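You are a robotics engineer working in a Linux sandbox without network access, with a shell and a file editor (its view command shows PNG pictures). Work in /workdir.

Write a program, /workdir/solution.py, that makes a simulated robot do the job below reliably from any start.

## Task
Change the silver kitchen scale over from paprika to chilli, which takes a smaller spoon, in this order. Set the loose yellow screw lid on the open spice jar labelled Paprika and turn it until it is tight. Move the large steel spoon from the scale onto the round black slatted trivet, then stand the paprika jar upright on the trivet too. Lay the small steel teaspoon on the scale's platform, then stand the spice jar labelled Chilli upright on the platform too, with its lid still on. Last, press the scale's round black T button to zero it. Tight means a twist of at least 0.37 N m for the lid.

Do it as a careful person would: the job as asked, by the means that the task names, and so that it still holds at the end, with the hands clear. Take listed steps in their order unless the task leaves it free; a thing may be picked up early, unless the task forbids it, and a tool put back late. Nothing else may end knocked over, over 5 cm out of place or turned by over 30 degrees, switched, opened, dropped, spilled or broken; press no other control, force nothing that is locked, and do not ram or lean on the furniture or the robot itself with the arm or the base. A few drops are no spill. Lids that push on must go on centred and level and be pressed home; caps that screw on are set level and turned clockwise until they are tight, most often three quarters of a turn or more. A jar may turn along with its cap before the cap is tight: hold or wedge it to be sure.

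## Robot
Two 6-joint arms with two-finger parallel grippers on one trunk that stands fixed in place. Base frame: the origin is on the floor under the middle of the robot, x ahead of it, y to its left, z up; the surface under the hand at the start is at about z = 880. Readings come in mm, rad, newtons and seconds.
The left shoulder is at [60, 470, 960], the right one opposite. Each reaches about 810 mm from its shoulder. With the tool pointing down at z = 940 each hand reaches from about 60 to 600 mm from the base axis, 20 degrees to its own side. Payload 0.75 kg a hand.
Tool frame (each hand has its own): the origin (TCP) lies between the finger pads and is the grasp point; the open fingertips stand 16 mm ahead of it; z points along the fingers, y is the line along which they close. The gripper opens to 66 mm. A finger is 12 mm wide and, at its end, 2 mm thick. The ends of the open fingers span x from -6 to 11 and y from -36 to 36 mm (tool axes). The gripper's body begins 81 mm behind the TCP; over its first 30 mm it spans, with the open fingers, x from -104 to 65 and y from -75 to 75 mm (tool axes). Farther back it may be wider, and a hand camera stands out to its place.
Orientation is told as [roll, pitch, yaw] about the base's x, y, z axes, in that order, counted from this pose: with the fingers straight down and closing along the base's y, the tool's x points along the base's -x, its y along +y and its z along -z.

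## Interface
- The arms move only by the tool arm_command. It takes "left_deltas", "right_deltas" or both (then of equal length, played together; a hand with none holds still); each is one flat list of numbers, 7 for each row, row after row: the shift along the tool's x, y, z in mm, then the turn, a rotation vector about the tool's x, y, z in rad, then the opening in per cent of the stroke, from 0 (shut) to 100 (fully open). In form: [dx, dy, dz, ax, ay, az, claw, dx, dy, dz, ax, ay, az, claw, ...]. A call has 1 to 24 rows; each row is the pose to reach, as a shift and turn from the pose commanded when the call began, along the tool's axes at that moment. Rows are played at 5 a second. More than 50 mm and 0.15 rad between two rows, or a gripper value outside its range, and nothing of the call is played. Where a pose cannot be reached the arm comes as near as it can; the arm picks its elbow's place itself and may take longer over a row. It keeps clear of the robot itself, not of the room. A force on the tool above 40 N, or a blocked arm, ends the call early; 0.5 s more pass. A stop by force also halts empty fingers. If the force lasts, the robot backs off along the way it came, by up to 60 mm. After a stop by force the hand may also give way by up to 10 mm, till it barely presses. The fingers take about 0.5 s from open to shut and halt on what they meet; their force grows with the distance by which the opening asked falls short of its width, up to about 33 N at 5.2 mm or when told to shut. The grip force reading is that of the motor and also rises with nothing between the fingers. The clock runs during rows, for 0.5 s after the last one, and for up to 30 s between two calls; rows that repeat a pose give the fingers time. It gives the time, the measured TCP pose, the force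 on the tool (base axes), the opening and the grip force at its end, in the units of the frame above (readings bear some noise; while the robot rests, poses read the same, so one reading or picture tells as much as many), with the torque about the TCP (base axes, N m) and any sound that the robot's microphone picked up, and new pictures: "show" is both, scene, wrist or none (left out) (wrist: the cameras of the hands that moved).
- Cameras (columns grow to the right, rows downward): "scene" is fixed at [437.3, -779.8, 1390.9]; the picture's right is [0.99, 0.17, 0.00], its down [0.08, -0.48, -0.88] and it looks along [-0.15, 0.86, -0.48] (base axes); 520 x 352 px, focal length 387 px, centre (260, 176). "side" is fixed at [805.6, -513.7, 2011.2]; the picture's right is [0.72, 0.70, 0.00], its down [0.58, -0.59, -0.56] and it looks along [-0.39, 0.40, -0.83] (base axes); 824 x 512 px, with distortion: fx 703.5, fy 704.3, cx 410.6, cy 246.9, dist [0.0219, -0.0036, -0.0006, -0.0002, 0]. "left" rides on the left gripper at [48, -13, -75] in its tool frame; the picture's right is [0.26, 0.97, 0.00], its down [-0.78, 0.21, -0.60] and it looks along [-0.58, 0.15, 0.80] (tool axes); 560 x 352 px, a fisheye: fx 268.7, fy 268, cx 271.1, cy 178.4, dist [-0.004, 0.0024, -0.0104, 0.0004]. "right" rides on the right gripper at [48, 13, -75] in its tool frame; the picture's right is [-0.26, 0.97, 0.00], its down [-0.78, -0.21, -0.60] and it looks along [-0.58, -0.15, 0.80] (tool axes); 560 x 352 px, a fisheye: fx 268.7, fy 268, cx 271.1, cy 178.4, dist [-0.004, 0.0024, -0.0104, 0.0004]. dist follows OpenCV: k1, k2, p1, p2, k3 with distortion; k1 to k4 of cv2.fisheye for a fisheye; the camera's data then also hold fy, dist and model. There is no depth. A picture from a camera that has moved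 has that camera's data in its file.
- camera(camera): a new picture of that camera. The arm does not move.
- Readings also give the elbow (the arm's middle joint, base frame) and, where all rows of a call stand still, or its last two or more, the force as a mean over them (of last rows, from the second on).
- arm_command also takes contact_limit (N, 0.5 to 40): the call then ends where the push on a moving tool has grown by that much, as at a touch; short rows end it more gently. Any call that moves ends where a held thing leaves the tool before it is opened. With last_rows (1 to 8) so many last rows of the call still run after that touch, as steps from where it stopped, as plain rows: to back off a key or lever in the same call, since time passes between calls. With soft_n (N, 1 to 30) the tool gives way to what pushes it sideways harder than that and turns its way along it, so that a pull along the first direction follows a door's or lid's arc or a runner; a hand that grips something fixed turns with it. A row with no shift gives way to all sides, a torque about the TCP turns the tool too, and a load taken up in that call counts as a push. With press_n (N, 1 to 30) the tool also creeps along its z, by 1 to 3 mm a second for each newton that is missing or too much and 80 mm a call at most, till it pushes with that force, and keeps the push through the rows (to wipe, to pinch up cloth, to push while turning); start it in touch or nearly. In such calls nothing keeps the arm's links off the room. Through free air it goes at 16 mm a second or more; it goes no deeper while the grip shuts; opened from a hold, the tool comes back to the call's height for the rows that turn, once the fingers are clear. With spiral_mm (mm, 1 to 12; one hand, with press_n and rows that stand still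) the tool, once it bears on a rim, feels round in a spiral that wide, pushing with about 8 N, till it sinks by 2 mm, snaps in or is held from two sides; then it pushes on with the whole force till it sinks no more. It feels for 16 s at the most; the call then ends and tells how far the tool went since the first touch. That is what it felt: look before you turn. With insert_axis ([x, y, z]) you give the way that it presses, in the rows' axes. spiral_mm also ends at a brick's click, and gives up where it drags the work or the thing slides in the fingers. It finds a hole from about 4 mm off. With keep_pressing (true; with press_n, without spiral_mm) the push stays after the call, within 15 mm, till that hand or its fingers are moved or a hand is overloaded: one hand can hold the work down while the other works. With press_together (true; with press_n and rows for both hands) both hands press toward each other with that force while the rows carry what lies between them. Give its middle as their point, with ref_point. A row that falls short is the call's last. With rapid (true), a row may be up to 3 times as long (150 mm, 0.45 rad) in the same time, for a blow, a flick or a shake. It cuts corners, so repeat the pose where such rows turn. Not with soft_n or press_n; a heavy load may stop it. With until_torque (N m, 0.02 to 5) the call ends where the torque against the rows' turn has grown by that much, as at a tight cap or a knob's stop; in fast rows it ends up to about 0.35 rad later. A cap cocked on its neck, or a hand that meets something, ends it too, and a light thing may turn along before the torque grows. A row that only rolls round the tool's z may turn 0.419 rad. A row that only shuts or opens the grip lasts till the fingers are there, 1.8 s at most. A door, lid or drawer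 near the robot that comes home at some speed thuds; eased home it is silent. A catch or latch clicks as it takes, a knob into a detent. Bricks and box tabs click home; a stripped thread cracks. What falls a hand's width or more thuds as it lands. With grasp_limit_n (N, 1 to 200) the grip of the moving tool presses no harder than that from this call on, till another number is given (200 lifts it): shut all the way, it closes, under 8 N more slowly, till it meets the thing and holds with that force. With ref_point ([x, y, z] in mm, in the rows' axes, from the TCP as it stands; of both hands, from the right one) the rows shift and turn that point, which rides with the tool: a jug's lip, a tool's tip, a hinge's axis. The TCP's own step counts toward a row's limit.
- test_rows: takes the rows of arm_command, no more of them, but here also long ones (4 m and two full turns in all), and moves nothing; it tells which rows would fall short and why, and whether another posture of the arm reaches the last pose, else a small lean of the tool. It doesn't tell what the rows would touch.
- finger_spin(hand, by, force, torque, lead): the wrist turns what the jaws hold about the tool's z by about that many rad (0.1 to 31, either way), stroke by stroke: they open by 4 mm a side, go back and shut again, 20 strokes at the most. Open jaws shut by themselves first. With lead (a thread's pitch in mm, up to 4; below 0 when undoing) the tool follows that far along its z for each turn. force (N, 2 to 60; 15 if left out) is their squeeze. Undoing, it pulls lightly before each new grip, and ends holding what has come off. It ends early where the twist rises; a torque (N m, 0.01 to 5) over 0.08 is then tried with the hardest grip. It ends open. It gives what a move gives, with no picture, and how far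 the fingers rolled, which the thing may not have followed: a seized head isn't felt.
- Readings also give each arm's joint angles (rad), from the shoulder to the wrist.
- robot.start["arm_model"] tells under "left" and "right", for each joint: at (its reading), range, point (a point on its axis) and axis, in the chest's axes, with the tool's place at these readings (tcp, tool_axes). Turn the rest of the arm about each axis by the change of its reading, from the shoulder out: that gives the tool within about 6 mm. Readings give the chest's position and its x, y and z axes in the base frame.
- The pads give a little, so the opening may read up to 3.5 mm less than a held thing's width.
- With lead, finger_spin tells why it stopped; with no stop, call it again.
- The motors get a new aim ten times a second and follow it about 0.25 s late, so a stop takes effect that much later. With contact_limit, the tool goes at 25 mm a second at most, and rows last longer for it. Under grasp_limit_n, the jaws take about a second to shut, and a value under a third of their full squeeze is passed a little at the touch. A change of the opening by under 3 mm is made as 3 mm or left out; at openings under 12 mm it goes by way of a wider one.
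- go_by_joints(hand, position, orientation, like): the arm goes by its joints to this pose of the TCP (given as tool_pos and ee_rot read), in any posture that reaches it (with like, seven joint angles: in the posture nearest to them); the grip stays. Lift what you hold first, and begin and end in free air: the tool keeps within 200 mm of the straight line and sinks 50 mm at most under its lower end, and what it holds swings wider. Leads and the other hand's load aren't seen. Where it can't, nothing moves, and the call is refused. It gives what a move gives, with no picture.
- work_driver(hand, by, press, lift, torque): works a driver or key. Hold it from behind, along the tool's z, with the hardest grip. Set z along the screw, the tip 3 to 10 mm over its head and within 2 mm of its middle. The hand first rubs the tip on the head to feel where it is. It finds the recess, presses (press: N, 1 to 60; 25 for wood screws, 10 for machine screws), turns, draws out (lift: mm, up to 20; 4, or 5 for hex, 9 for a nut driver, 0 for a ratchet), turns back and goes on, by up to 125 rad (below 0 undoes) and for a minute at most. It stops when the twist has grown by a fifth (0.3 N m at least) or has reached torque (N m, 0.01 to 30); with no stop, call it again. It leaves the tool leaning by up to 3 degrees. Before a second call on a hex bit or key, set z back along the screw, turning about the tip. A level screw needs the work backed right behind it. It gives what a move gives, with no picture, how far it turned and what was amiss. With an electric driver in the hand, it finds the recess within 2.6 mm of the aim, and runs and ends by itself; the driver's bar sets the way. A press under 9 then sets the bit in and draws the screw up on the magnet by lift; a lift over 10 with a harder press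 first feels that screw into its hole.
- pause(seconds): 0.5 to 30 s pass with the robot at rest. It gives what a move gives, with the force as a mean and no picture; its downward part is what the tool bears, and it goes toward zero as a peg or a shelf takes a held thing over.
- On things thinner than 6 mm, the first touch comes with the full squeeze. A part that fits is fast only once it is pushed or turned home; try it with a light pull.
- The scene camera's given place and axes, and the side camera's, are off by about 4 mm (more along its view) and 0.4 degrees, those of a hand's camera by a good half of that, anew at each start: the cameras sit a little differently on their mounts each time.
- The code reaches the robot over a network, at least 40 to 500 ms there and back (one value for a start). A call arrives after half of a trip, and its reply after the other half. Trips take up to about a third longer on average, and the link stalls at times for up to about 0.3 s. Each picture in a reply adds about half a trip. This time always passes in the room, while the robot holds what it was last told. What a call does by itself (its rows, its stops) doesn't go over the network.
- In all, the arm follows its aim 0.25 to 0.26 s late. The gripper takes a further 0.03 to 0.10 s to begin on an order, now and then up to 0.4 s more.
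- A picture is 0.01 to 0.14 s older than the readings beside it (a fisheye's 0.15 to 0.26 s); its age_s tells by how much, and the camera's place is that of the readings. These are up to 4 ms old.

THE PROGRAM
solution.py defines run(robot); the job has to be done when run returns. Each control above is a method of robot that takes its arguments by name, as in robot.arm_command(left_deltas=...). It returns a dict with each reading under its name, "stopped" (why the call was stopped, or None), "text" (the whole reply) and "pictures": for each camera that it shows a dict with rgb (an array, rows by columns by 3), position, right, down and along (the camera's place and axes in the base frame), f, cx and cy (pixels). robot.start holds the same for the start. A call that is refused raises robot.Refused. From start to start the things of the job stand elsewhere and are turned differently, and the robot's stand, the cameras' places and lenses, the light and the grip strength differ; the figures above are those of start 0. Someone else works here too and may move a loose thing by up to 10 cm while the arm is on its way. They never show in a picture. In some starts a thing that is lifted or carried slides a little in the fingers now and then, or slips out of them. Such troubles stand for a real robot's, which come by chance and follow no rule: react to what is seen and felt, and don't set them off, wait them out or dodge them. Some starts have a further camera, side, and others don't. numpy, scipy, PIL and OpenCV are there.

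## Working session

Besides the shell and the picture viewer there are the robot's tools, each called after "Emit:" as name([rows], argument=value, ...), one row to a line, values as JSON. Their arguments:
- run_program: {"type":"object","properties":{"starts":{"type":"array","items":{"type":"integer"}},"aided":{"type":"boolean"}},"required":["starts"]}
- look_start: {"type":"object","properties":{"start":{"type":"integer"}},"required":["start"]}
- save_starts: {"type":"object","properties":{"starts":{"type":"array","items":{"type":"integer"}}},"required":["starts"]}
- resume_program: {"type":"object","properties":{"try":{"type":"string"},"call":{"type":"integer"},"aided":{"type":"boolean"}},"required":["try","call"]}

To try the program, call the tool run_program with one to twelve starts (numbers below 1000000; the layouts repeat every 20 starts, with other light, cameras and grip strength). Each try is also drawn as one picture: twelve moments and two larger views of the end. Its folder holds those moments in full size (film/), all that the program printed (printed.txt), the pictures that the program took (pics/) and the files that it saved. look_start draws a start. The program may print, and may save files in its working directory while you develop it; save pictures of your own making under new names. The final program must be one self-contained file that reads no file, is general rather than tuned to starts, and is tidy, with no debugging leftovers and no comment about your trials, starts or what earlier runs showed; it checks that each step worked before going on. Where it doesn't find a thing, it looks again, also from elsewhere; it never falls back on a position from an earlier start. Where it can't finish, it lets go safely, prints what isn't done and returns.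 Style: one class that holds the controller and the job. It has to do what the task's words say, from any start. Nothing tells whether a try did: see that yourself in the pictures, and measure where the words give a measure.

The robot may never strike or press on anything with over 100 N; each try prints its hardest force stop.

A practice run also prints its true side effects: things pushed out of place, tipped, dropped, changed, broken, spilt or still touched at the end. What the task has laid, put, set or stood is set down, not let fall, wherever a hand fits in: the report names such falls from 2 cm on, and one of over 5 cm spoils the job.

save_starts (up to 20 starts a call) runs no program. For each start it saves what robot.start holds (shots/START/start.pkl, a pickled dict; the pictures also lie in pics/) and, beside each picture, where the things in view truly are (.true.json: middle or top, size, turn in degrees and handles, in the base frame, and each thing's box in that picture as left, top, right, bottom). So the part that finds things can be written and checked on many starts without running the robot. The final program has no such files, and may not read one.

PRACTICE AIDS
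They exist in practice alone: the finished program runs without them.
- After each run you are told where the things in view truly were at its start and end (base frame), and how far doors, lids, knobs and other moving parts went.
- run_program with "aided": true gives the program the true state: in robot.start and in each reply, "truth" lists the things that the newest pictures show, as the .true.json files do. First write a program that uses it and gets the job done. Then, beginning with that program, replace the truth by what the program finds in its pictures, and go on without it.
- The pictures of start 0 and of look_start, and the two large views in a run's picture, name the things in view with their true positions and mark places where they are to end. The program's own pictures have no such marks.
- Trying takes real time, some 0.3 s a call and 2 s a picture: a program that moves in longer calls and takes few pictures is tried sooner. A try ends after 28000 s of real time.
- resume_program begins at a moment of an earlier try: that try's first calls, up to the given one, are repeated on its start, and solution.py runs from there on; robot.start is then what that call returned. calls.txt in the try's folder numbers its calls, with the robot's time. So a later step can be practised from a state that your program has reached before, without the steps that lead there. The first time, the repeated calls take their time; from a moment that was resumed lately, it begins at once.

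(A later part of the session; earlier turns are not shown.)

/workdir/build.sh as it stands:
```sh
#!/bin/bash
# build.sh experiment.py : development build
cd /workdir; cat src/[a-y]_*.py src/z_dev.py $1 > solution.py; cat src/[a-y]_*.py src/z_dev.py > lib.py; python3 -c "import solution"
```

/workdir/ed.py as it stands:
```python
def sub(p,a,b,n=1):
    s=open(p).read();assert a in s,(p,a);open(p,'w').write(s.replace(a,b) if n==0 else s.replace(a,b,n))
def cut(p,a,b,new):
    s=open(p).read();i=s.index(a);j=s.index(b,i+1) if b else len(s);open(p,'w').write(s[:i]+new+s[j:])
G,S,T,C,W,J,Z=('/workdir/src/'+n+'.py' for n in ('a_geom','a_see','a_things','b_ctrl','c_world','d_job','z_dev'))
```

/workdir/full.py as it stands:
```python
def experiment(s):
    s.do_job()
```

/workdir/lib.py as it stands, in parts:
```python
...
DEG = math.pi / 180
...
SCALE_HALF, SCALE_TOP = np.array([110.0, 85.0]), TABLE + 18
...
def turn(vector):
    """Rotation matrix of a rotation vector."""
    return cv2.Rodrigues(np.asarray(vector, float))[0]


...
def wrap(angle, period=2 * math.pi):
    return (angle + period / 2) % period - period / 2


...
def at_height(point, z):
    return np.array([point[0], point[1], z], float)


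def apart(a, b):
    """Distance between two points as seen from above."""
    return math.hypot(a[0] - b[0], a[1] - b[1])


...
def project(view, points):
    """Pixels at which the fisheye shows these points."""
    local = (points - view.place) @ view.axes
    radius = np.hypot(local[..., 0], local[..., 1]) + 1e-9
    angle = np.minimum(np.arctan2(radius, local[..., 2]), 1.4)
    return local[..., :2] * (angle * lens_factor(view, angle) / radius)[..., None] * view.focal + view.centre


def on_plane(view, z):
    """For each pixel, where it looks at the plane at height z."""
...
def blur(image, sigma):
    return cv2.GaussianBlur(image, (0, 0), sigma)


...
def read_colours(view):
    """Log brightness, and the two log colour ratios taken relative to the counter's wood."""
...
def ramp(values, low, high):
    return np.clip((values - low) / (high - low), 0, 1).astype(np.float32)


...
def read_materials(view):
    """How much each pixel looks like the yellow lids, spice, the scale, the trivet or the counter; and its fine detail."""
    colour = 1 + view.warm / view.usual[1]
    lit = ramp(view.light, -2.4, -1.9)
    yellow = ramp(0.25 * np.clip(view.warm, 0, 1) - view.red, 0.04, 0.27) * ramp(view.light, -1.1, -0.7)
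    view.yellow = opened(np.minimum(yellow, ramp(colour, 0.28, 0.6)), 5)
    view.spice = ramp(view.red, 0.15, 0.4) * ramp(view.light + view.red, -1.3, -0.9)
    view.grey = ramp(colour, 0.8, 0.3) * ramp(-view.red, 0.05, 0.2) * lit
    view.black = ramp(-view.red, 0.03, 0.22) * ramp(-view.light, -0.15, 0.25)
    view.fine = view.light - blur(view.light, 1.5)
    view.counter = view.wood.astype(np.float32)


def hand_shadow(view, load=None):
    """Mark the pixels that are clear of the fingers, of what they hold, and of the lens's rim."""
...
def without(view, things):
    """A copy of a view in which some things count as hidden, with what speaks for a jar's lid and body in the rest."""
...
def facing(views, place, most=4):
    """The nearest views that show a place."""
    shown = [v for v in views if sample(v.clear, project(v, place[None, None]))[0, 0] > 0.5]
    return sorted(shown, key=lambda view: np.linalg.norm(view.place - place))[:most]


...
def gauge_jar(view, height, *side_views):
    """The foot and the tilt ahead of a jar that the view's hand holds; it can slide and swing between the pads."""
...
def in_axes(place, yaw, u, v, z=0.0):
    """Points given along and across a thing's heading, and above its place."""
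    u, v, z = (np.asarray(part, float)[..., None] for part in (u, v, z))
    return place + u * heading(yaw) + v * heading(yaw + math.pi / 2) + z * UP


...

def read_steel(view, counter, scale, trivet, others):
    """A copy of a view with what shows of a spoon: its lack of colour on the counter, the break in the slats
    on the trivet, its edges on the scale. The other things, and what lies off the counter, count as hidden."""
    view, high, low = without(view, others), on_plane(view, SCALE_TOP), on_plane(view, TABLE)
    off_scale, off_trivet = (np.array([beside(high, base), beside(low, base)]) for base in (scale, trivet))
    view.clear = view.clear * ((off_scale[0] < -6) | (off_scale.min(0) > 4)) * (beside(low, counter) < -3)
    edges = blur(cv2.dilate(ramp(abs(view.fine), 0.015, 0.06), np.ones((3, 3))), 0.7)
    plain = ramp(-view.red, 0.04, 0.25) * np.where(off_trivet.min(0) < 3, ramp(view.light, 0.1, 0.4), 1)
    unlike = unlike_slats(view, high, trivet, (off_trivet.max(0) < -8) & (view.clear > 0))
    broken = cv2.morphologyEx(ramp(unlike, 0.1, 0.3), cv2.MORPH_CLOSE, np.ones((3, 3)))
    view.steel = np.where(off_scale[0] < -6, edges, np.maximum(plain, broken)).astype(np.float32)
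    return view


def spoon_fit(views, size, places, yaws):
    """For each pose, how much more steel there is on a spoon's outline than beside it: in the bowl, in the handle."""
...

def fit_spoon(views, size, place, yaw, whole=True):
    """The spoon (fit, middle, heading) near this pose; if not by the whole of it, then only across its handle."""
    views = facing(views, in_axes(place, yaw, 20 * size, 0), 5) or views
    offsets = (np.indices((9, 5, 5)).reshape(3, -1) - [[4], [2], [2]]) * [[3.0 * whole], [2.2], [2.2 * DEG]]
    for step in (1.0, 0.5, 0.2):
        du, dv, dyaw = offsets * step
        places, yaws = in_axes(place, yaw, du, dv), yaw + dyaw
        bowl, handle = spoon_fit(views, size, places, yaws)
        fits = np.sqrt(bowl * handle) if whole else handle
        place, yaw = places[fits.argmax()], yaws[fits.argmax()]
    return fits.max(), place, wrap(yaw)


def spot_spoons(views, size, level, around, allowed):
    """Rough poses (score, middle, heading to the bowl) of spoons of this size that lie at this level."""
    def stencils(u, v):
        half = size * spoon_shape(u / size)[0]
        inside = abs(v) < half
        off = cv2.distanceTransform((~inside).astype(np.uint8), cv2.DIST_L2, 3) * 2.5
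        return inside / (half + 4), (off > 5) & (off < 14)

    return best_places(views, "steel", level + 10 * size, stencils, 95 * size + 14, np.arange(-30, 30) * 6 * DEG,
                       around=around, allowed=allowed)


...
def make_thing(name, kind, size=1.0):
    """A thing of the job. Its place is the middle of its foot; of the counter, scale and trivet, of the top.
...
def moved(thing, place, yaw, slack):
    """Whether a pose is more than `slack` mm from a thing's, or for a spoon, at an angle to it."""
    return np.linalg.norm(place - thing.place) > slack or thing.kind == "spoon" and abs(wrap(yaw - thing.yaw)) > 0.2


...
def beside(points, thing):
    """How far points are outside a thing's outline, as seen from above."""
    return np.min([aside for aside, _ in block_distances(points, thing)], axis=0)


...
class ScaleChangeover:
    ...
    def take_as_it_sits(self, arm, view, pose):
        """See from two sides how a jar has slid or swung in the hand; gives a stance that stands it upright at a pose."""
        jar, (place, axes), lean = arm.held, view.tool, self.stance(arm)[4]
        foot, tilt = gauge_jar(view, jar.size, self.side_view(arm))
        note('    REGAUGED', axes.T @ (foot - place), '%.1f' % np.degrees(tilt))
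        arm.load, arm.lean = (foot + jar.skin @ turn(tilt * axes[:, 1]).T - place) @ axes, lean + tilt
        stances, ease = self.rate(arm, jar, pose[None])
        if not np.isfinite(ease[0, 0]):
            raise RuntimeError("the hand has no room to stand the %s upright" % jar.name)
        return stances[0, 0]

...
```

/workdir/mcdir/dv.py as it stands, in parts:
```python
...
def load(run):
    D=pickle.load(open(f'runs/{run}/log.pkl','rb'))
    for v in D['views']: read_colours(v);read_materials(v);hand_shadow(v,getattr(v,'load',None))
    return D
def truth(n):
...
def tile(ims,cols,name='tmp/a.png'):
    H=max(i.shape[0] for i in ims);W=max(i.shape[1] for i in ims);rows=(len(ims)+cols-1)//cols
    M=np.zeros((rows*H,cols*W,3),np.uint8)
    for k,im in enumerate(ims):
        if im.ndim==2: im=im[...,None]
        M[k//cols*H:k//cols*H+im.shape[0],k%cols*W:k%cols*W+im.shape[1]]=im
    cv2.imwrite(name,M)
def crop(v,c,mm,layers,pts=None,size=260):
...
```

View /workdir/tmp/a.png

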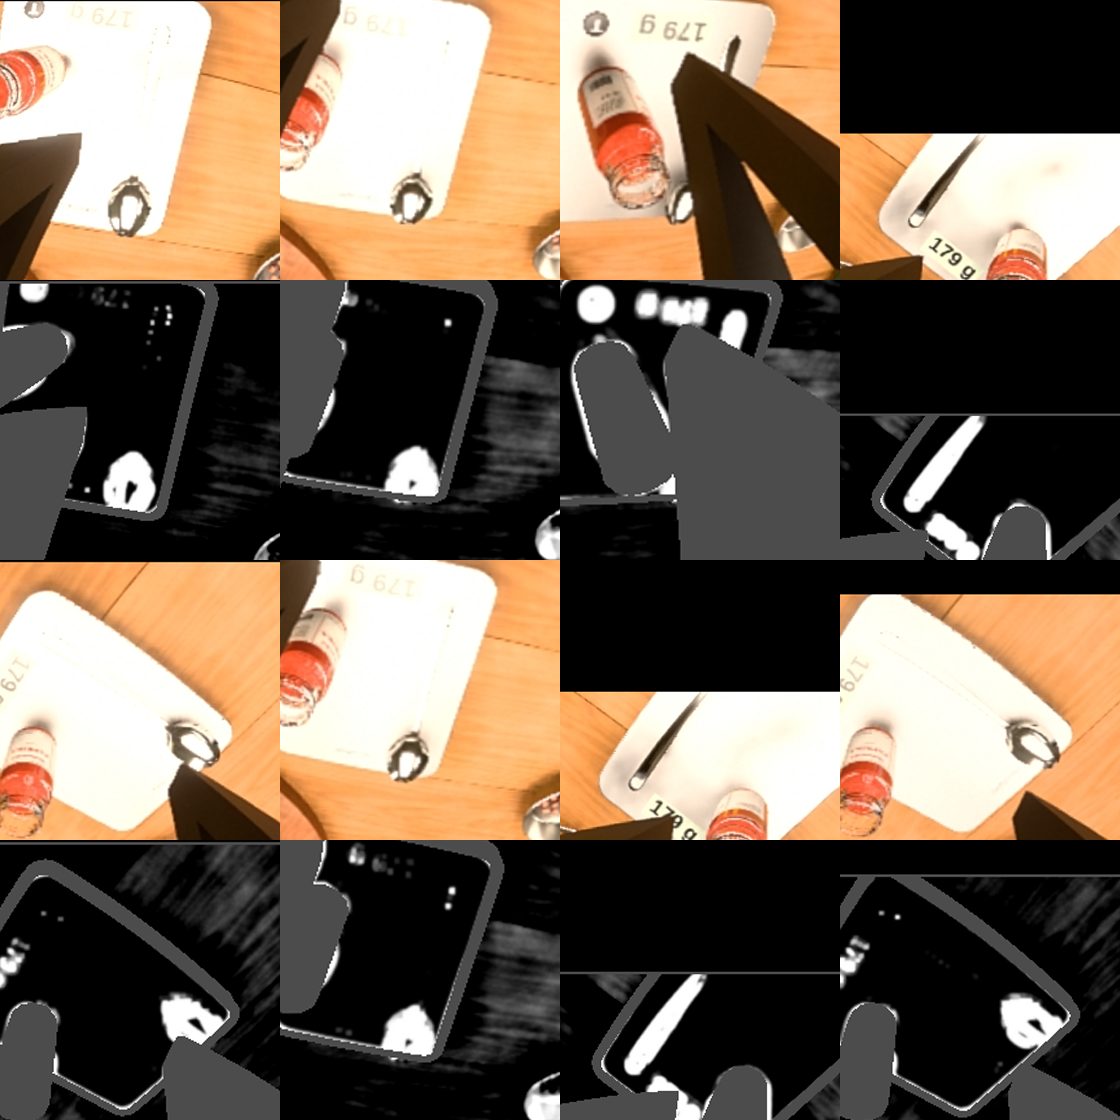

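```bash
cd /workdir && cat > t61.py <<'E'
from dv import *
D=load('034_start518');V=D['views']
p=np.array([423.,304.6,898]);ims=[]
for k in (0,6,9,17):
    v=V[k];L=[(255-v.rgb[...,c].astype(np.float32))/12 for c in (1,2)]
    ims.append(crop(v,p,110,L,size=300))
    px=project(v,p+np.c_[np.linspace(-60,0,5),np.zeros(5),np.zeros(5)]).round().astype(int)
    print(k,v.rgb[px[2,1],px[2,0]-8:px[2,0]+9].T)
tile(ims,4)
E
python3 t61.py
```

```text
0 [[255 254 254 255 254 255 254 255 255 255 255 255 255 255 254 255 255]
 [255 254 255 255 254 254 255 255 255 255 255 255 255 255 255 255 255]
 [255 254 254 253 251 252 254 255 255 255 252 249 248 252 254 255 255]]
6 [[255 254 254 254 255 255 255 255 255 255 255 255 254 255 255 255 255]
 [255 254 254 254 255 255 255 255 255 255 255 255 254 255 255 255 255]
 [255 254 254 254 255 255 255 255 255 255 255 254 252 253 255 255 255]]
9 [[255 254 255 255 255 255 255 254 254 255 254 255 255 255 255 254 255]
 [255 255 255 255 255 255 255 254 255 255 254 255 255 255 255 255 255]
 [247 249 251 253 253 253 253 252 251 250 247 245 245 247 248 250 250]]
17 [[255 255 255 255 255 255 255 255 255 255 254 253 255 255 255 255 255]
 [255 255 255 255 255 255 255 255 255 255 253 250 253 255 255 255 255]
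 [242 242 242 242 242 242 242 242 242 240 237 235 237 239 240 241 242]]
```

View /workdir/tmp/a.png

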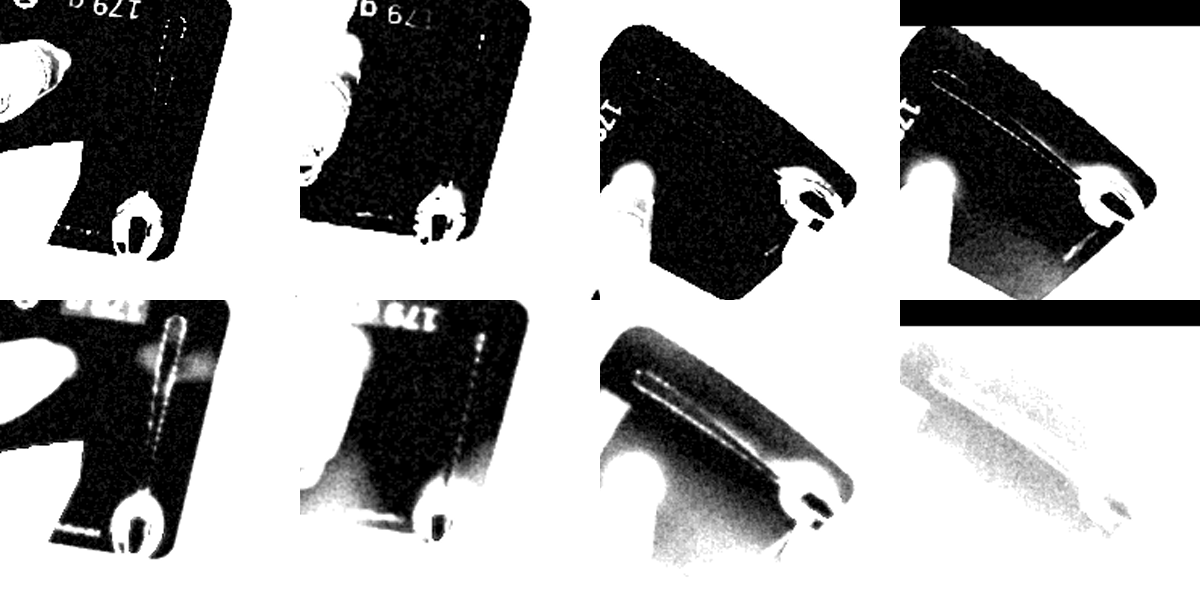

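```bash
cd /workdir && grep -n "\.fine" src/*.py; ls runs/*/log.pkl | wc -l; ls runs/*/log.pkl | cut -d/ -f2 | tr '\n' ' '; du -sh runs; df -h . | tail -1
```

```text
src/a_see.py:22:    view.fine = view.light - blur(view.light, 1.5)
src/a_see.py:407:    edges = blur(cv2.dilate(ramp(abs(view.fine), 0.015, 0.06), np.ones((3, 3))), 0.7)
85
002_start0 003_start0 003_start21 004_start0 005_start101 005_start102 005_start103 005_start104 005_start105 005_start106 005_start107 005_start108 005_start110 005_start111 005_start112 005_start116 006_start113 007_start121 009_start121 010_start122 010_start123 010_start130 010_start131 011_start123 011_start131 011_start144 011_start145 012_start160 012_start162 012_start165 012_start166 012_start167 012_start168 012_start169 014_start168 015_start160 015_start162 015_start164 015_start181 015_start183 015_start190 015_start191 015_start192 018_start213 018_start214 018_start215 018_start216 018_start217 018_start218 018_start219 019_start305 019_start306 019_start307 019_start308 019_start309 019_start329 020_start306 020_start329 021_start317 024_start405 029_start408 029_start410 030_start401 030_start407 030_start414 031_start401 031_start407 031_start408 032_start401 032_start408 032_start410 032_start414 033_start401 033_start407 033_start408 034_start505 034_start508 034_start512 034_start513 034_start514 034_start515 034_start516 034_start517 034_start518 034_start519 4.1G	runs
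/dev/vda        252G  5.7G   76G   7% /
```

```bash
cd /workdir && python3 - <<'E'
from ed import *
sub(S,'''the trivet or the counter; and its fine detail."""''','''the trivet or the counter."""''')
sub(S,'''    view.fine = view.light - blur(view.light, 1.5)
''','')
sub(S,'''    edges = blur(cv2.dilate(ramp(abs(view.fine), 0.015, 0.06), np.ones((3, 3))), 0.7)
''','')
sub(S,'''np.where(off_scale[0] < -6, edges,''','''np.where(off_scale[0] < -6, fine_lines(view),''')
sub(S,'''def read_steel(''','''def fine_lines(view):
    """From 0 to 1, where a view has fine detail. In glare little of it is left, and that in the dimmest colour."""
    levels = [blur(channel.astype(np.float32), 0.7) + 4 for channel in (view.rgb[..., 1], view.rgb.min(-1))]
    green, dimmest = (abs(np.log(level) - blur(np.log(level), 1.5)) for level in levels)
    fine = np.maximum(green, 4 * dimmest * ramp(blur(levels[0], 1.5), 235, 252))
    return blur(cv2.dilate(ramp(fine, 0.015, 0.06), np.ones((3, 3))), 0.7)


def read_steel(''')
E
./build.sh full.py; cat > t62.py <<'E'
from dv import *
import lib,sys
new=lib.fine_lines
def old(view): return blur(cv2.dilate(ramp(abs(view.light-blur(view.light,1.5)), 0.015, 0.06), np.ones((3, 3))), 0.7)
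for d in sorted(sum([glob.glob('runs/%s*'%p) for p in sys.argv[1:]],[])):
    try: D=pickle.load(open(d+'/log.pkl','rb'))
    except: continue
    V=D['views']
    if len(V)<12 or not hasattr(V[10],'things'): continue
    def prep(v): read_colours(v);read_materials(v);hand_shadow(v,getattr(v,'load',None));return v
    cases=[('survey',list(range(10)),V[10].things,7)]
    for i,v in enumerate(V[:-1]):
        for k in (7,8):
            t=V[i+1].things[k]
            if i>9 and t.place is not None and t.place[2]>890 and beside(t.place,v.things[2])<0 and v.held is None and v.tag.split('/')[0] in('pick','let_go','set_down') and apart(v.tool[0],t.place)<70 and v.tool[0][2]>1000 and (k==7 and v.things[6].kind=='jar' and v.things[6].size==103 or k==8 and v.things[5].place[2]==880 and v.tag[0]!='p'): cases.append((v.tag[:4]+str(k),[i],V[i+1].things,k))
    line=[]
    for name,ids,T,k in cases:
        t=T[k]
        if t.place is None: t.place,t.yaw=np.array([423.3,304.6,898]),.016
        out=[]
        for f in (old,new):
            lib.fine_lines=f
            vs=[read_steel(prep(V[i]),T[0],T[2],T[3],[o for o in T[4:] if o is not t and o.place is not None and o.kind!='spoon']) for i in ids]
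            r=[fit_spoon(vs,t.size,t.place,t.yaw)]+[fit_spoon(vs,t.size,at_height(p,898),y) for s,p,y in spot_spoons(vs,t.size,898,t.place,lambda g:beside(g,T[2])<0) if s>.1]
            good=[x[0] for x in r if not moved(t,x[1],x[2],8)];bad=[x[0] for x in r if moved(t,x[1],x[2],14)]
            out.append('%.2f/%.2f'%(max(good,default=0),max(bad,default=0)))
        line.append(name+' '+'>'.join(out))
    print(d[5:],'sat %.2f'%(V[0].rgb[...,1]>248).mean(),' | '.join(line),flush=True)
E
export OMP_NUM_THREADS=1 OPENBLAS_NUM_THREADS=1; time (python3 t62.py 034 012 > tmp/o1.txt 2>&1 & python3 t62.py 018 019 015 > tmp/o2.txt 2>&1; wait); cat tmp/o1.txt tmp/o2.txt
```

```text
Traceback (most recent call last):
  File "/workdir/t62.py", line 14, in <module>
    t=V[i+1].things[k]
      ~~~~~~~~~~~~~^^^
IndexError: list index out of range
015_start160 sat 0.00 survey 0.54/0.00>0.54/0.00 | pick7 0.71/0.00>0.71/0.00 | pick7 0.61/0.26>0.61/0.26 | set_8 0.87/0.32>0.87/0.32
015_start162 sat 0.00 survey 0.51/0.25>0.49/0.32 | pick7 0.78/0.48>0.78/0.48 | set_8 0.63/0.44>0.63/0.44
015_start164 sat 0.01 survey 0.47/0.18>0.48/0.35 | pick7 0.62/0.40>0.62/0.40 | set_8 0.64/0.35>0.64/0.34
015_start181 sat 0.00 survey 0.53/0.23>0.54/0.00 | pick7 0.67/0.04>0.67/0.42 | set_8 0.78/0.31>0.78/0.31
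015_start183 sat 0.07 survey 0.35/0.17>0.36/0.33 | pick7 0.56/0.15>0.56/0.15 | set_8 0.90/0.00>0.80/0.00
015_start190 sat 0.00 survey 0.57/0.00>0.55/0.00 | pick7 0.64/0.48>0.63/0.47 | set_8 0.62/0.42>0.62/0.42
015_start191 sat 0.00 survey 0.50/0.00>0.50/0.00 | pick7 0.75/0.24>0.75/0.24 | set_8 0.73/0.37>0.73/0.37
015_start192 sat 0.01 survey 0.43/0.18>0.53/0.00 | pick7 0.61/0.38>0.63/0.38 | set_8 0.54/0.18>0.72/0.00
018_start213 sat 0.07 survey 0.48/0.20>0.54/0.32 | set_8 0.59/0.37>0.62/0.57
018_start214 sat 0.01 survey 0.00/0.15>0.00/0.38 | pick7 0.47/0.29>0.47/0.29 | set_8 0.70/0.31>0.70/0.31
018_start215 sat 0.05 survey 0.51/0.00>0.53/0.00 | set_8 0.80/0.31>0.86/0.31
018_start216 sat 0.00 survey 0.46/0.00>0.47/0.14 | pick7 0.47/0.38>0.51/0.38 | set_8 0.87/0.32>0.85/0.00
018_start217 sat 0.10 survey 0.43/0.25>0.40/0.36 | pick7 0.53/0.40>0.39/0.36 | set_8 0.50/0.35>0.56/0.23
018_start218 sat 0.00 survey 0.37/0.32>0.49/0.32 | pick7 0.60/0.42>0.60/0.42 | set_8 0.59/0.33>0.81/0.35
018_start219 sat 0.11 survey 0.00/0.24>0.00/0.48 | pick7 0.70/0.17>0.67/0.00 | pick7 0.66/0.46>0.64/0.45 | set_8 0.79/0.33>0.79/0.00
019_start305 sat 0.00 survey 0.53/0.00>0.52/0.00 | pick7 0.87/0.00>0.78/0.30 | set_8 0.64/0.36>0.74/0.00
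019_start306 sat 0.08 survey 0.44/0.00>0.40/0.30 | pick7 0.81/0.28>0.73/0.00
019_start307 sat 0.01 survey 0.44/0.13>0.43/0.20 | set_8 0.64/0.42>0.62/0.38
019_start308 sat 0.02 survey 0.50/0.44>0.41/0.32 | set_8 0.88/0.00>0.74/0.00
019_start309 sat 0.06 survey 0.47/0.19>0.41/0.30 | pick7 0.64/0.25>0.65/0.15 | set_8 0.64/0.35>0.69/0.15
019_start329 sat 0.00 survey 0.50/0.17>0.52/0.00 | pick7 0.57/0.40>0.65/0.18 | set_8 0.66/0.20>0.73/0.00
real	3m46.120s
user	3m42.243s
sys	0m2.394s
```

```bash
cd /workdir && export OMP_NUM_THREADS=1 OPENBLAS_NUM_THREADS=1; python3 t62.py 034 > tmp/o1.txt 2>&1 & cd /workdir; cat > t63.py <<'E'
from dv import *
ims=[]
for r,i in (('018_start217',0),('019_start308',0),('019_start309',6),('018_start213',6),('034_start518',0),('034_start518',17)):
    D=pickle.load(open(f'runs/{r}/log.pkl','rb'));v=D['views'][i];read_colours(v);sc=D['views'][10].things[2]
    o=blur(cv2.dilate(ramp(abs(v.light-blur(v.light,1.5)), 0.015, 0.06), np.ones((3, 3))), 0.7)
    ims.append(crop(v,sc.place,130,[v.rgb,o,fine_lines(v)],size=220))
    m=(beside(on_plane(v,SCALE_TOP),sc)<-8)&(v.rgb[...,1]>235);l=np.log(blur(v.rgb.min(-1).astype(np.float32),.7)+4);print(r,m.sum(),np.percentile(abs(l-blur(l,1.5))[m],[25,50,75])*1000)
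tile(ims,6)
E
python3 t63.py; wait; cat tmp/o1.txt
```

```text
018_start217 14951 [1.1 2.1 4.4]
019_start308 9550 [1.3 2.8 5.6]
019_start309 8303 [0.6 1.1 2.2]
018_start213 4838 [1.1 2.6 7.9]
034_start518 17239 [0.5 0.9 3.6]
034_start518 16097 [0.6 1.2 2.9]
034_start505 sat 0.00 survey 0.54/0.00>0.52/0.00 | pick7 0.84/0.37>0.79/0.33 | let_8 0.60/0.39>0.75/0.00
034_start508 sat 0.03 survey 0.46/0.44>0.43/0.34 | let_8 0.97/0.00>0.86/0.00
034_start512 sat 0.08 survey 0.44/0.25>0.51/0.18 | pick7 0.64/0.38>0.69/0.19 | let_8 0.60/0.43>0.63/0.11
034_start513 sat 0.00 survey 0.48/0.21>0.48/0.22 | pick7 0.67/0.10>0.71/0.23 | let_8 0.53/0.44>0.57/0.31
034_start514 sat 0.06 survey 0.40/0.16>0.54/0.00 | let_8 0.85/0.32>0.70/0.00
034_start515 sat 0.07 survey 0.45/0.19>0.50/0.00 | let_8 0.87/0.00>0.79/0.00
034_start516 sat 0.00 survey 0.53/0.00>0.59/0.00 | pick7 0.61/0.43>0.65/0.43 | let_8 0.91/0.00>0.91/0.00
034_start517 sat 0.08 survey 0.46/0.13>0.40/0.42 | pick7 0.60/0.06>0.63/0.22 | let_8 0.61/0.36>0.70/0.00
034_start518 sat 0.10 survey 0.17/0.22>0.00/0.34
034_start519 sat 0.08 survey 0.44/0.13>0.57/0.00 | pick7 0.77/0.17>0.74/0.00
```

View /workdir/tmp/a.png

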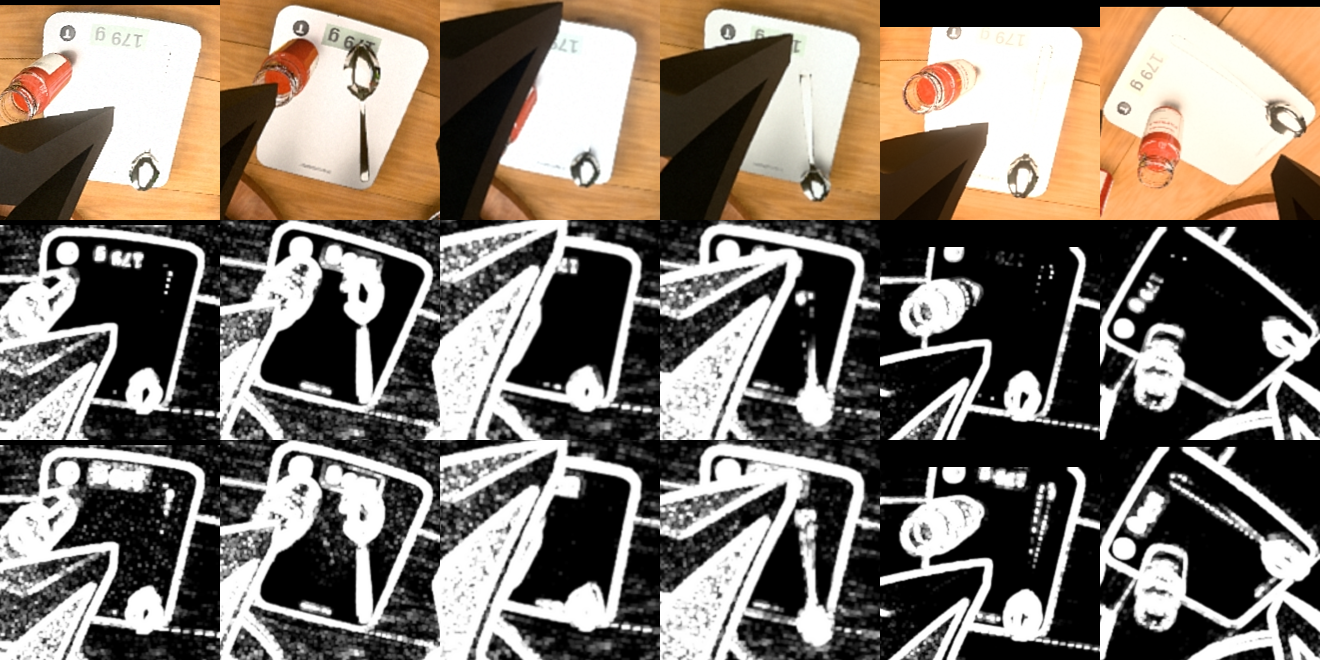

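```bash
cd /workdir && cp lib.py old/lib_034.py && git diff --stat 2>/dev/null; python3 - <<'E'
from ed import *
cut(S,'def fine_lines(view):','def read_steel(','''def fine_lines(view):
    """From 0 to 1, where a view has fine detail. In glare only faint dark lines are left of it, in the dimmest colour."""
    levels = [blur(channel.astype(np.float32), 0.7) + 4 for channel in (view.rgb[..., 1], view.rgb.min(-1))]
    green, dimmest = (blur(np.log(level), 1.5) - np.log(level) for level in levels)
    fine = np.maximum(abs(green), 4 * dimmest * ramp(blur(levels[0], 1.5), 235, 252))
    return blur(cv2.dilate(ramp(fine, 0.015, 0.06), np.ones((3, 3))), 0.7)


''')
cut(S,'def fit_spoon(','def spot_spoons(','''def fit_spoon(views, size, place, yaw, whole=True):
    """The spoon (fit, middle, heading) near this pose; if not by the whole of it, then only across its handle.

    Steel can vanish in glare, so a view that shows the bowl or the handle well counts nearly as much as all together.
    """
    showing = [view for u in (62, -30) for view in facing(views, in_axes(place, yaw, u * size, 0), 4)]
    views = [view for view in views if any(view is other for other in showing)] or views
    offsets = (np.indices((9, 5, 5)).reshape(3, -1) - [[4], [2], [2]]) * [[3.0 * whole], [2.2], [2.2 * DEG]]
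    for step in (1.0, 0.5, 0.2):
        du, dv, dyaw = offsets * step
        places, yaws = in_axes(place, yaw, du, dv), yaw + dyaw
        parts = np.array(spoon_fit(views, size, places, yaws))
        if len(views) > 1:
            parts = (parts + np.max([spoon_fit([view], size, places, yaws) for view in views], axis=0)) / 2
        fits = np.sqrt(parts.prod(0)) if whole else parts[1]
        place, yaw = places[fits.argmax()], yaws[fits.argmax()]
    return fits.max(), place, wrap(yaw)


''')
s=open('t62.py').read()
s=s.replace("new=lib.fine_lines\n","import importlib.util as U\nsp=U.spec_from_file_location('o','old/lib_034o.py');O=U.module_from_spec(sp);sp.loader.exec_module(O)\nnew=lib.fine_lines\n")
s=s.replace("            lib.fine_lines=f\n","            lib.fine_lines=f;fit_spoon=O.fit_spoon if f is old else lib.fit_spoon;t0=time.time()\n")
s=s.replace("        line.append(name+' '+'>'.join(out))","        line.append(name+' '+'>'.join(out)+(' %.1fs'%(time.time()-t0) if name=='survey' else ''))")
s=s.replace("bad=[x[0] for x in r if moved(t,x[1],x[2],14)]","bad=[x[0] for x in r if moved(t,x[1],x[2],14) and (abs(wrap(x[2]-t.yaw))>.15 or apart(x[1],t.place)>35)]")
s=s.replace("        if t.place is None: t.place","        if name=='survey' and d[-3:] in('214','219'): t.place,t.yaw=truth(int(d[-3:]))['spoon'];t.place=at_height(t.place,898)+T[2].place-at_height(truth(int(d[-3:]))['kitchen scale'][0],898)\n        if t.place is None: t.place")
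open('t62.py','w').write(s)
E
cp old/lib_034.py old/lib_034o.py; ./build.sh full.py; export OMP_NUM_THREADS=1 OPENBLAS_NUM_THREADS=1; time (python3 t62.py 034 015 > tmp/o1.txt 2>&1 & python3 t62.py 018 019 > tmp/o2.txt 2>&1; wait); cat tmp/o1.txt tmp/o2.txt
```

```text
015_start160 sat 0.00 survey 0.54/0.00>0.66/0.00 4.9s | pick7 0.71/0.00>0.71/0.00 | pick7 0.61/0.26>0.61/0.26 | set_8 0.87/0.32>0.87/0.32
015_start162 sat 0.00 survey 0.51/0.25>0.59/0.32 3.6s | pick7 0.78/0.00>0.78/0.00 | set_8 0.63/0.44>0.63/0.44
015_start164 sat 0.01 survey 0.47/0.18>0.54/0.25 4.1s | pick7 0.62/0.40>0.62/0.40 | set_8 0.64/0.35>0.64/0.35
015_start181 sat 0.00 survey 0.53/0.23>0.61/0.00 3.8s | pick7 0.67/0.04>0.68/0.06 | set_8 0.78/0.31>0.78/0.31
015_start183 sat 0.07 survey 0.35/0.17>0.53/0.14 3.7s | pick7 0.56/0.15>0.56/0.15 | set_8 0.90/0.00>0.90/0.31
015_start190 sat 0.00 survey 0.57/0.00>0.60/0.00 4.2s | pick7 0.64/0.00>0.64/0.00 | set_8 0.62/0.42>0.62/0.42
015_start191 sat 0.00 survey 0.50/0.00>0.56/0.00 5.2s | pick7 0.75/0.24>0.75/0.24 | set_8 0.73/0.37>0.73/0.37
015_start192 sat 0.01 survey 0.43/0.18>0.54/0.18 3.1s | pick7 0.61/0.38>0.60/0.38 | set_8 0.54/0.18>0.68/0.18
034_start505 sat 0.00 survey 0.54/0.00>0.60/0.00 3.7s | pick7 0.84/0.00>0.84/0.00 | let_8 0.60/0.39>0.69/0.37
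034_start508 sat 0.03 survey 0.46/0.00>0.57/0.39 3.5s | let_8 0.97/0.00>0.95/0.00
034_start512 sat 0.08 survey 0.44/0.25>0.52/0.27 4.4s | pick7 0.64/0.38>0.67/0.38 | let_8 0.60/0.43>0.69/0.42
034_start513 sat 0.00 survey 0.48/0.21>0.58/0.28 4.1s | pick7 0.67/0.10>0.67/0.15 | let_8 0.53/0.44>0.59/0.41
034_start514 sat 0.06 survey 0.40/0.16>0.60/0.00 3.5s | let_8 0.85/0.32>0.81/0.31
034_start515 sat 0.07 survey 0.45/0.19>0.57/0.00 4.0s | let_8 0.87/0.00>0.87/0.00
034_start516 sat 0.00 survey 0.53/0.00>0.62/0.00 3.2s | pick7 0.61/0.43>0.61/0.43 | let_8 0.91/0.00>0.91/0.00
034_start517 sat 0.08 survey 0.46/0.13>0.61/0.00 3.7s | pick7 0.60/0.06>0.67/0.06 | let_8 0.61/0.36>0.70/0.00
034_start518 sat 0.10 survey 0.17/0.22>0.61/0.16 4.1s
034_start519 sat 0.08 survey 0.44/0.13>0.61/0.00 4.0s | pick7 0.77/0.17>0.77/0.00
018_start213 sat 0.07 survey 0.48/0.20>0.62/0.25 5.0s | set_8 0.59/0.37>0.70/0.31
018_start214 sat 0.01 survey 0.27/0.15>0.56/0.18 3.6s | pick7 0.47/0.29>0.47/0.29 | set_8 0.70/0.31>0.70/0.31
018_start215 sat 0.05 survey 0.51/0.00>0.59/0.00 3.9s | set_8 0.80/0.31>0.80/0.31
018_start216 sat 0.00 survey 0.46/0.00>0.54/0.00 3.2s | pick7 0.47/0.38>0.57/0.38 | set_8 0.87/0.32>0.90/0.32
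018_start217 sat 0.10 survey 0.43/0.25>0.59/0.35 3.1s | pick7 0.53/0.40>0.56/0.44 | set_8 0.50/0.35>0.56/0.32
018_start218 sat 0.00 survey 0.37/0.32>0.59/0.00 4.1s | pick7 0.60/0.42>0.60/0.42 | set_8 0.59/0.33>0.76/0.32
018_start219 sat 0.11 survey 0.25/0.23>0.59/0.12 3.7s | pick7 0.70/0.17>0.75/0.00 | pick7 0.66/0.46>0.64/0.46 | set_8 0.79/0.33>0.87/0.00
019_start305 sat 0.00 survey 0.53/0.00>0.56/0.00 3.7s | pick7 0.87/0.00>0.88/0.00 | set_8 0.64/0.36>0.74/0.00
019_start306 sat 0.08 survey 0.44/0.00>0.56/0.00 3.7s | pick7 0.81/0.28>0.81/0.00
019_start307 sat 0.01 survey 0.44/0.13>0.52/0.00 4.0s | set_8 0.64/0.42>0.67/0.00
019_start308 sat 0.02 survey 0.50/0.00>0.56/0.00 3.5s | set_8 0.88/0.00>0.86/0.00
019_start309 sat 0.06 survey 0.47/0.19>0.56/0.22 4.0s | pick7 0.64/0.25>0.65/0.25 | set_8 0.64/0.35>0.73/0.34
019_start329 sat 0.00 survey 0.50/0.17>0.59/0.00 3.9s | pick7 0.57/0.40>0.62/0.40 | set_8 0.66/0.20>0.74/0.00
real	3m16.481s
user	5m20.807s
sys	0m3.560s
```

```bash
cd /workdir && grep -v "step\|settle" runs/034_start519/notes.txt | awk '/DONE lay the teaspoon/{f=1} f' | cut -c1-190 | head -50; for n in 514 505 516 512 513 515 517 508; do echo == $n; grep "slid\|REGA\|DONE" runs/034_start$n/notes.txt | sed 's/DONE \(....\).*/|\1/;s/    slid//;s/ tilt /\//;s/    REGAUGED/ RG/' | tr -d '\n'; echo; done
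```

```text
DONE lay the teaspoon on the scale 459.1
LEG chilli jar left [396.6  54.9 948.  315.    0. ] -> [419.8 175.3 966.  315.    0. ] 0.0s
  look 47 left pick/bring call 231 t 464.5 n 104 [-0.  -0.2 -0.1]
    see chilli jar [47] ['2.52 [395.6  56.3 880. ] 0', '2.52 [395.6  56.3 880. ] 0']
  look 48 left pick/bring call 233 t 467.0 n 86 [-0.4 -0.3 -0. ]
    see chilli jar [48] ['2.48 [395.8  56.4 880. ] 0', '2.48 [395.8  56.4 880. ] 0', '2.48 [395.8  56.4 880. ] 0']
  carry 10 gap 42.0 z 985.0 985.0 mid [409.4 122.5 984.7 -45.   -0. ] 0.1s
  look 49 left put/bring call 241 t 480.0 n 154 [-1.  -0.4 -0.4]
    slid 26.2 tilt 17.0
  look 50 right side_view/take_as_it_sits call 243 t 485.1 n 78 [-0.4  0.4 -0.1]
    REGAUGED [-51.1  -0.1  79.4] -34.0
  carry 16 gap 37.5 z 1009.0 1013.0 mid [ 417.3  175.6 1013.1  -85.   -18.1] 0.1s
  look 51 left put/bring call 246 t 494.9 n 66 [-0.5 -0.8  0.4]
    slid 3.1 tilt 14.0
  touch 1.8 [1.2 0.1] [8.7, -13.4, 13.2] gap 37.5
    slid 3.1 tilt 15.0
  look 53 left let_go/put call 255 t 507.3 n 132 [ 0.2 -0.4  0.2]
    see chilli jar [53] ['1.58 [405.1 172.4 898. ] 0']
DONE stand the chilli jar on the scale 507.3
  look 54 left press_button/attempt call 257 t 511.7 n 161 [-0.6 -0.5  0.3]
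button [1.6 3.  0. ] 1.0
  !! call 266 t 525.1 ['heard: click']
  touch -2.4 [-0.6  0.2] [-3.3, 1.8, 12.9] gap 0.0
  look 55 left view_of/press_button call 271 t 533.7 n 136 [ 0.1 -0.5 -0.3]
DONE zero the scale 533.7
== 514
|find|set  1.2/0.0 1.0/0.0|tigh|move 1.6/0.0 1.6/-1.0|stan|lay  22.3/-16.0 RG [18.2  0.5 63.5] 1.0 21.1/-16.0 RG [17.2  0.3 63.8] 0.0 18.8/-16.0 RG [18.2  0.3 64.3] 0.0 20.2/-16.0|stan|zero
== 505
|find|set  7.6/-4.0 RG [ 2.9 -0.5 66.5] 1.0 5.8/-4.0 14.5/-8.0 RG [-0.4 -0.1 68. ] -2.0 7.3/-1.0 RG [ 3.1  0.  67.2] 3.0 7.8/-7.0|tigh|move 1.3/-1.0 1.6/0.0|stan|lay  0.7/1.0 0.7/1.0|stan|zero
== 516
|find|set  1.7/-1.0 1.9/0.0|tigh|move 15.4/4.0 RG [ 1.5 -1.4 85.3] 1.0 2.9/6.0 2.2/5.0|stan|lay  0.6/0.0 0.6/0.0|stan|zero
== 512
|find|set  0.4/-1.0 0.8/0.0|tigh|move 0.5/0.0 0.4/-1.0|stan|lay  1.2/-1.0 1.1/-1.0|stan|zero
== 513
|find|set  0.6/0.0 0.8/0.0|tigh|move 0.7/0.0 0.6/-1.0|stan|lay  1.3/-1.0 0.3/-1.0|stan|zero
== 515
|find|set  1.5/0.0 1.2/0.0|tigh|move 0.7/0.0 0.6/-1.0|stan|lay  0.9/0.0 1.2/-1.0|stan|zero
== 517
|find|set  0.6/0.0 0.8/-1.0|tigh|move 2.0/-3.0 2.0/-2.0|stan|lay  0.7/0.0 0.9/0.0|stan|zero
== 508
|find|set  1.0/-1.0 1.4/0.0|tigh|move 0.7/-1.0 1.0/-1.0|stan|lay  1.1/1.0 2.2/1.0|stan|zero
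```

```bash
cd /workdir && cat > t64.py <<'E'
from dv import *
import sys
ims=[]
for a in sys.argv[1:]:
    r,ids=a.split(':');D=pickle.load(open(f'runs/{r}/log.pkl','rb'));V=D['views']
    if ids=='?':
        print([(v.index,v.tag,v.held) for v in V if v.held and 'jar' in v.held]);continue
    for i in map(int,ids.split(',')):
        v=V[i];read_colours(v);read_materials(v);hand_shadow(v);w=without(v,[])
        im=v.rgb[:,:,::-1].copy();m=np.dstack([0*v.clear,(w.marks[0]+.35)*200*v.clear,np.clip(w.marks[1]+.5,0,1.2)*200*v.clear]).astype(np.uint8)
        if v.load is not None:
            h=106.5 if v.things[6].size>105 and v.held[0]=='p' else 103.
            f,t=gauge_jar(v,h);ax=turn(t*v.tool[1][:,1]);sk=make_thing('a','jar',h).skin
            for P,c in ((f+sk@ax.T,(255,0,0)),(v.tool[0]+v.load@v.tool[1].T,(255,255,255))):
                for q in project(v,P): cv2.circle(m,tuple(q.round().astype(int)),1,c,-1)
            print(i,np.degrees(t).round(),v.tool[1].T@(f-v.tool[0]))
        ims.append(cv2.resize(np.vstack([im[:,110:450],m[:,110:450]]),None,fx=.75,fy=.75,interpolation=cv2.INTER_AREA))
if ims: tile(ims,5)
E
python3 t64.py 034_start514:? 034_start505:?
```

```text
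[(19, 'put/bring', 'paprika jar'), (20, 'put/bring', 'paprika jar'), (37, 'put/bring', 'paprika jar'), (38, 'put/bring', 'paprika jar'), (46, 'put/bring', 'chilli jar'), (48, 'put/bring', 'chilli jar'), (50, 'put/bring', 'chilli jar'), (52, 'put/bring', 'chilli jar')]
[(19, 'put/bring', 'paprika jar'), (21, 'put/bring', 'paprika jar'), (22, 'put/bring', 'paprika jar'), (24, 'put/bring', 'paprika jar'), (26, 'put/bring', 'paprika jar'), (43, 'put/bring', 'paprika jar'), (44, 'put/bring', 'paprika jar'), (52, 'put/bring', 'chilli jar'), (53, 'put/bring', 'chilli jar')]
```

```bash
cd /workdir && python3 t64.py 034_start514:46,52 034_start505:19,22,26 034_start519:49,50,51,52 034_start505:52
```

```text
46 -16.0 [ 0.5  0.4 50. ]
52 -16.0 [ 2.3 -0.2 52.3]
19 -4.0 [-2.  -0.4 61.1]
22 -8.0 [-3.7 -0.1 53.4]
26 -7.0 [-5.7 -0.1 60.8]
49 17.0 [28.5 -0.1 90.2]
51 14.0 [-31.1   0.6  92.7]
52 15.0 [-30.1  -0.8  93. ]
52 1.0 [ 2.9  0.5 68. ]
```

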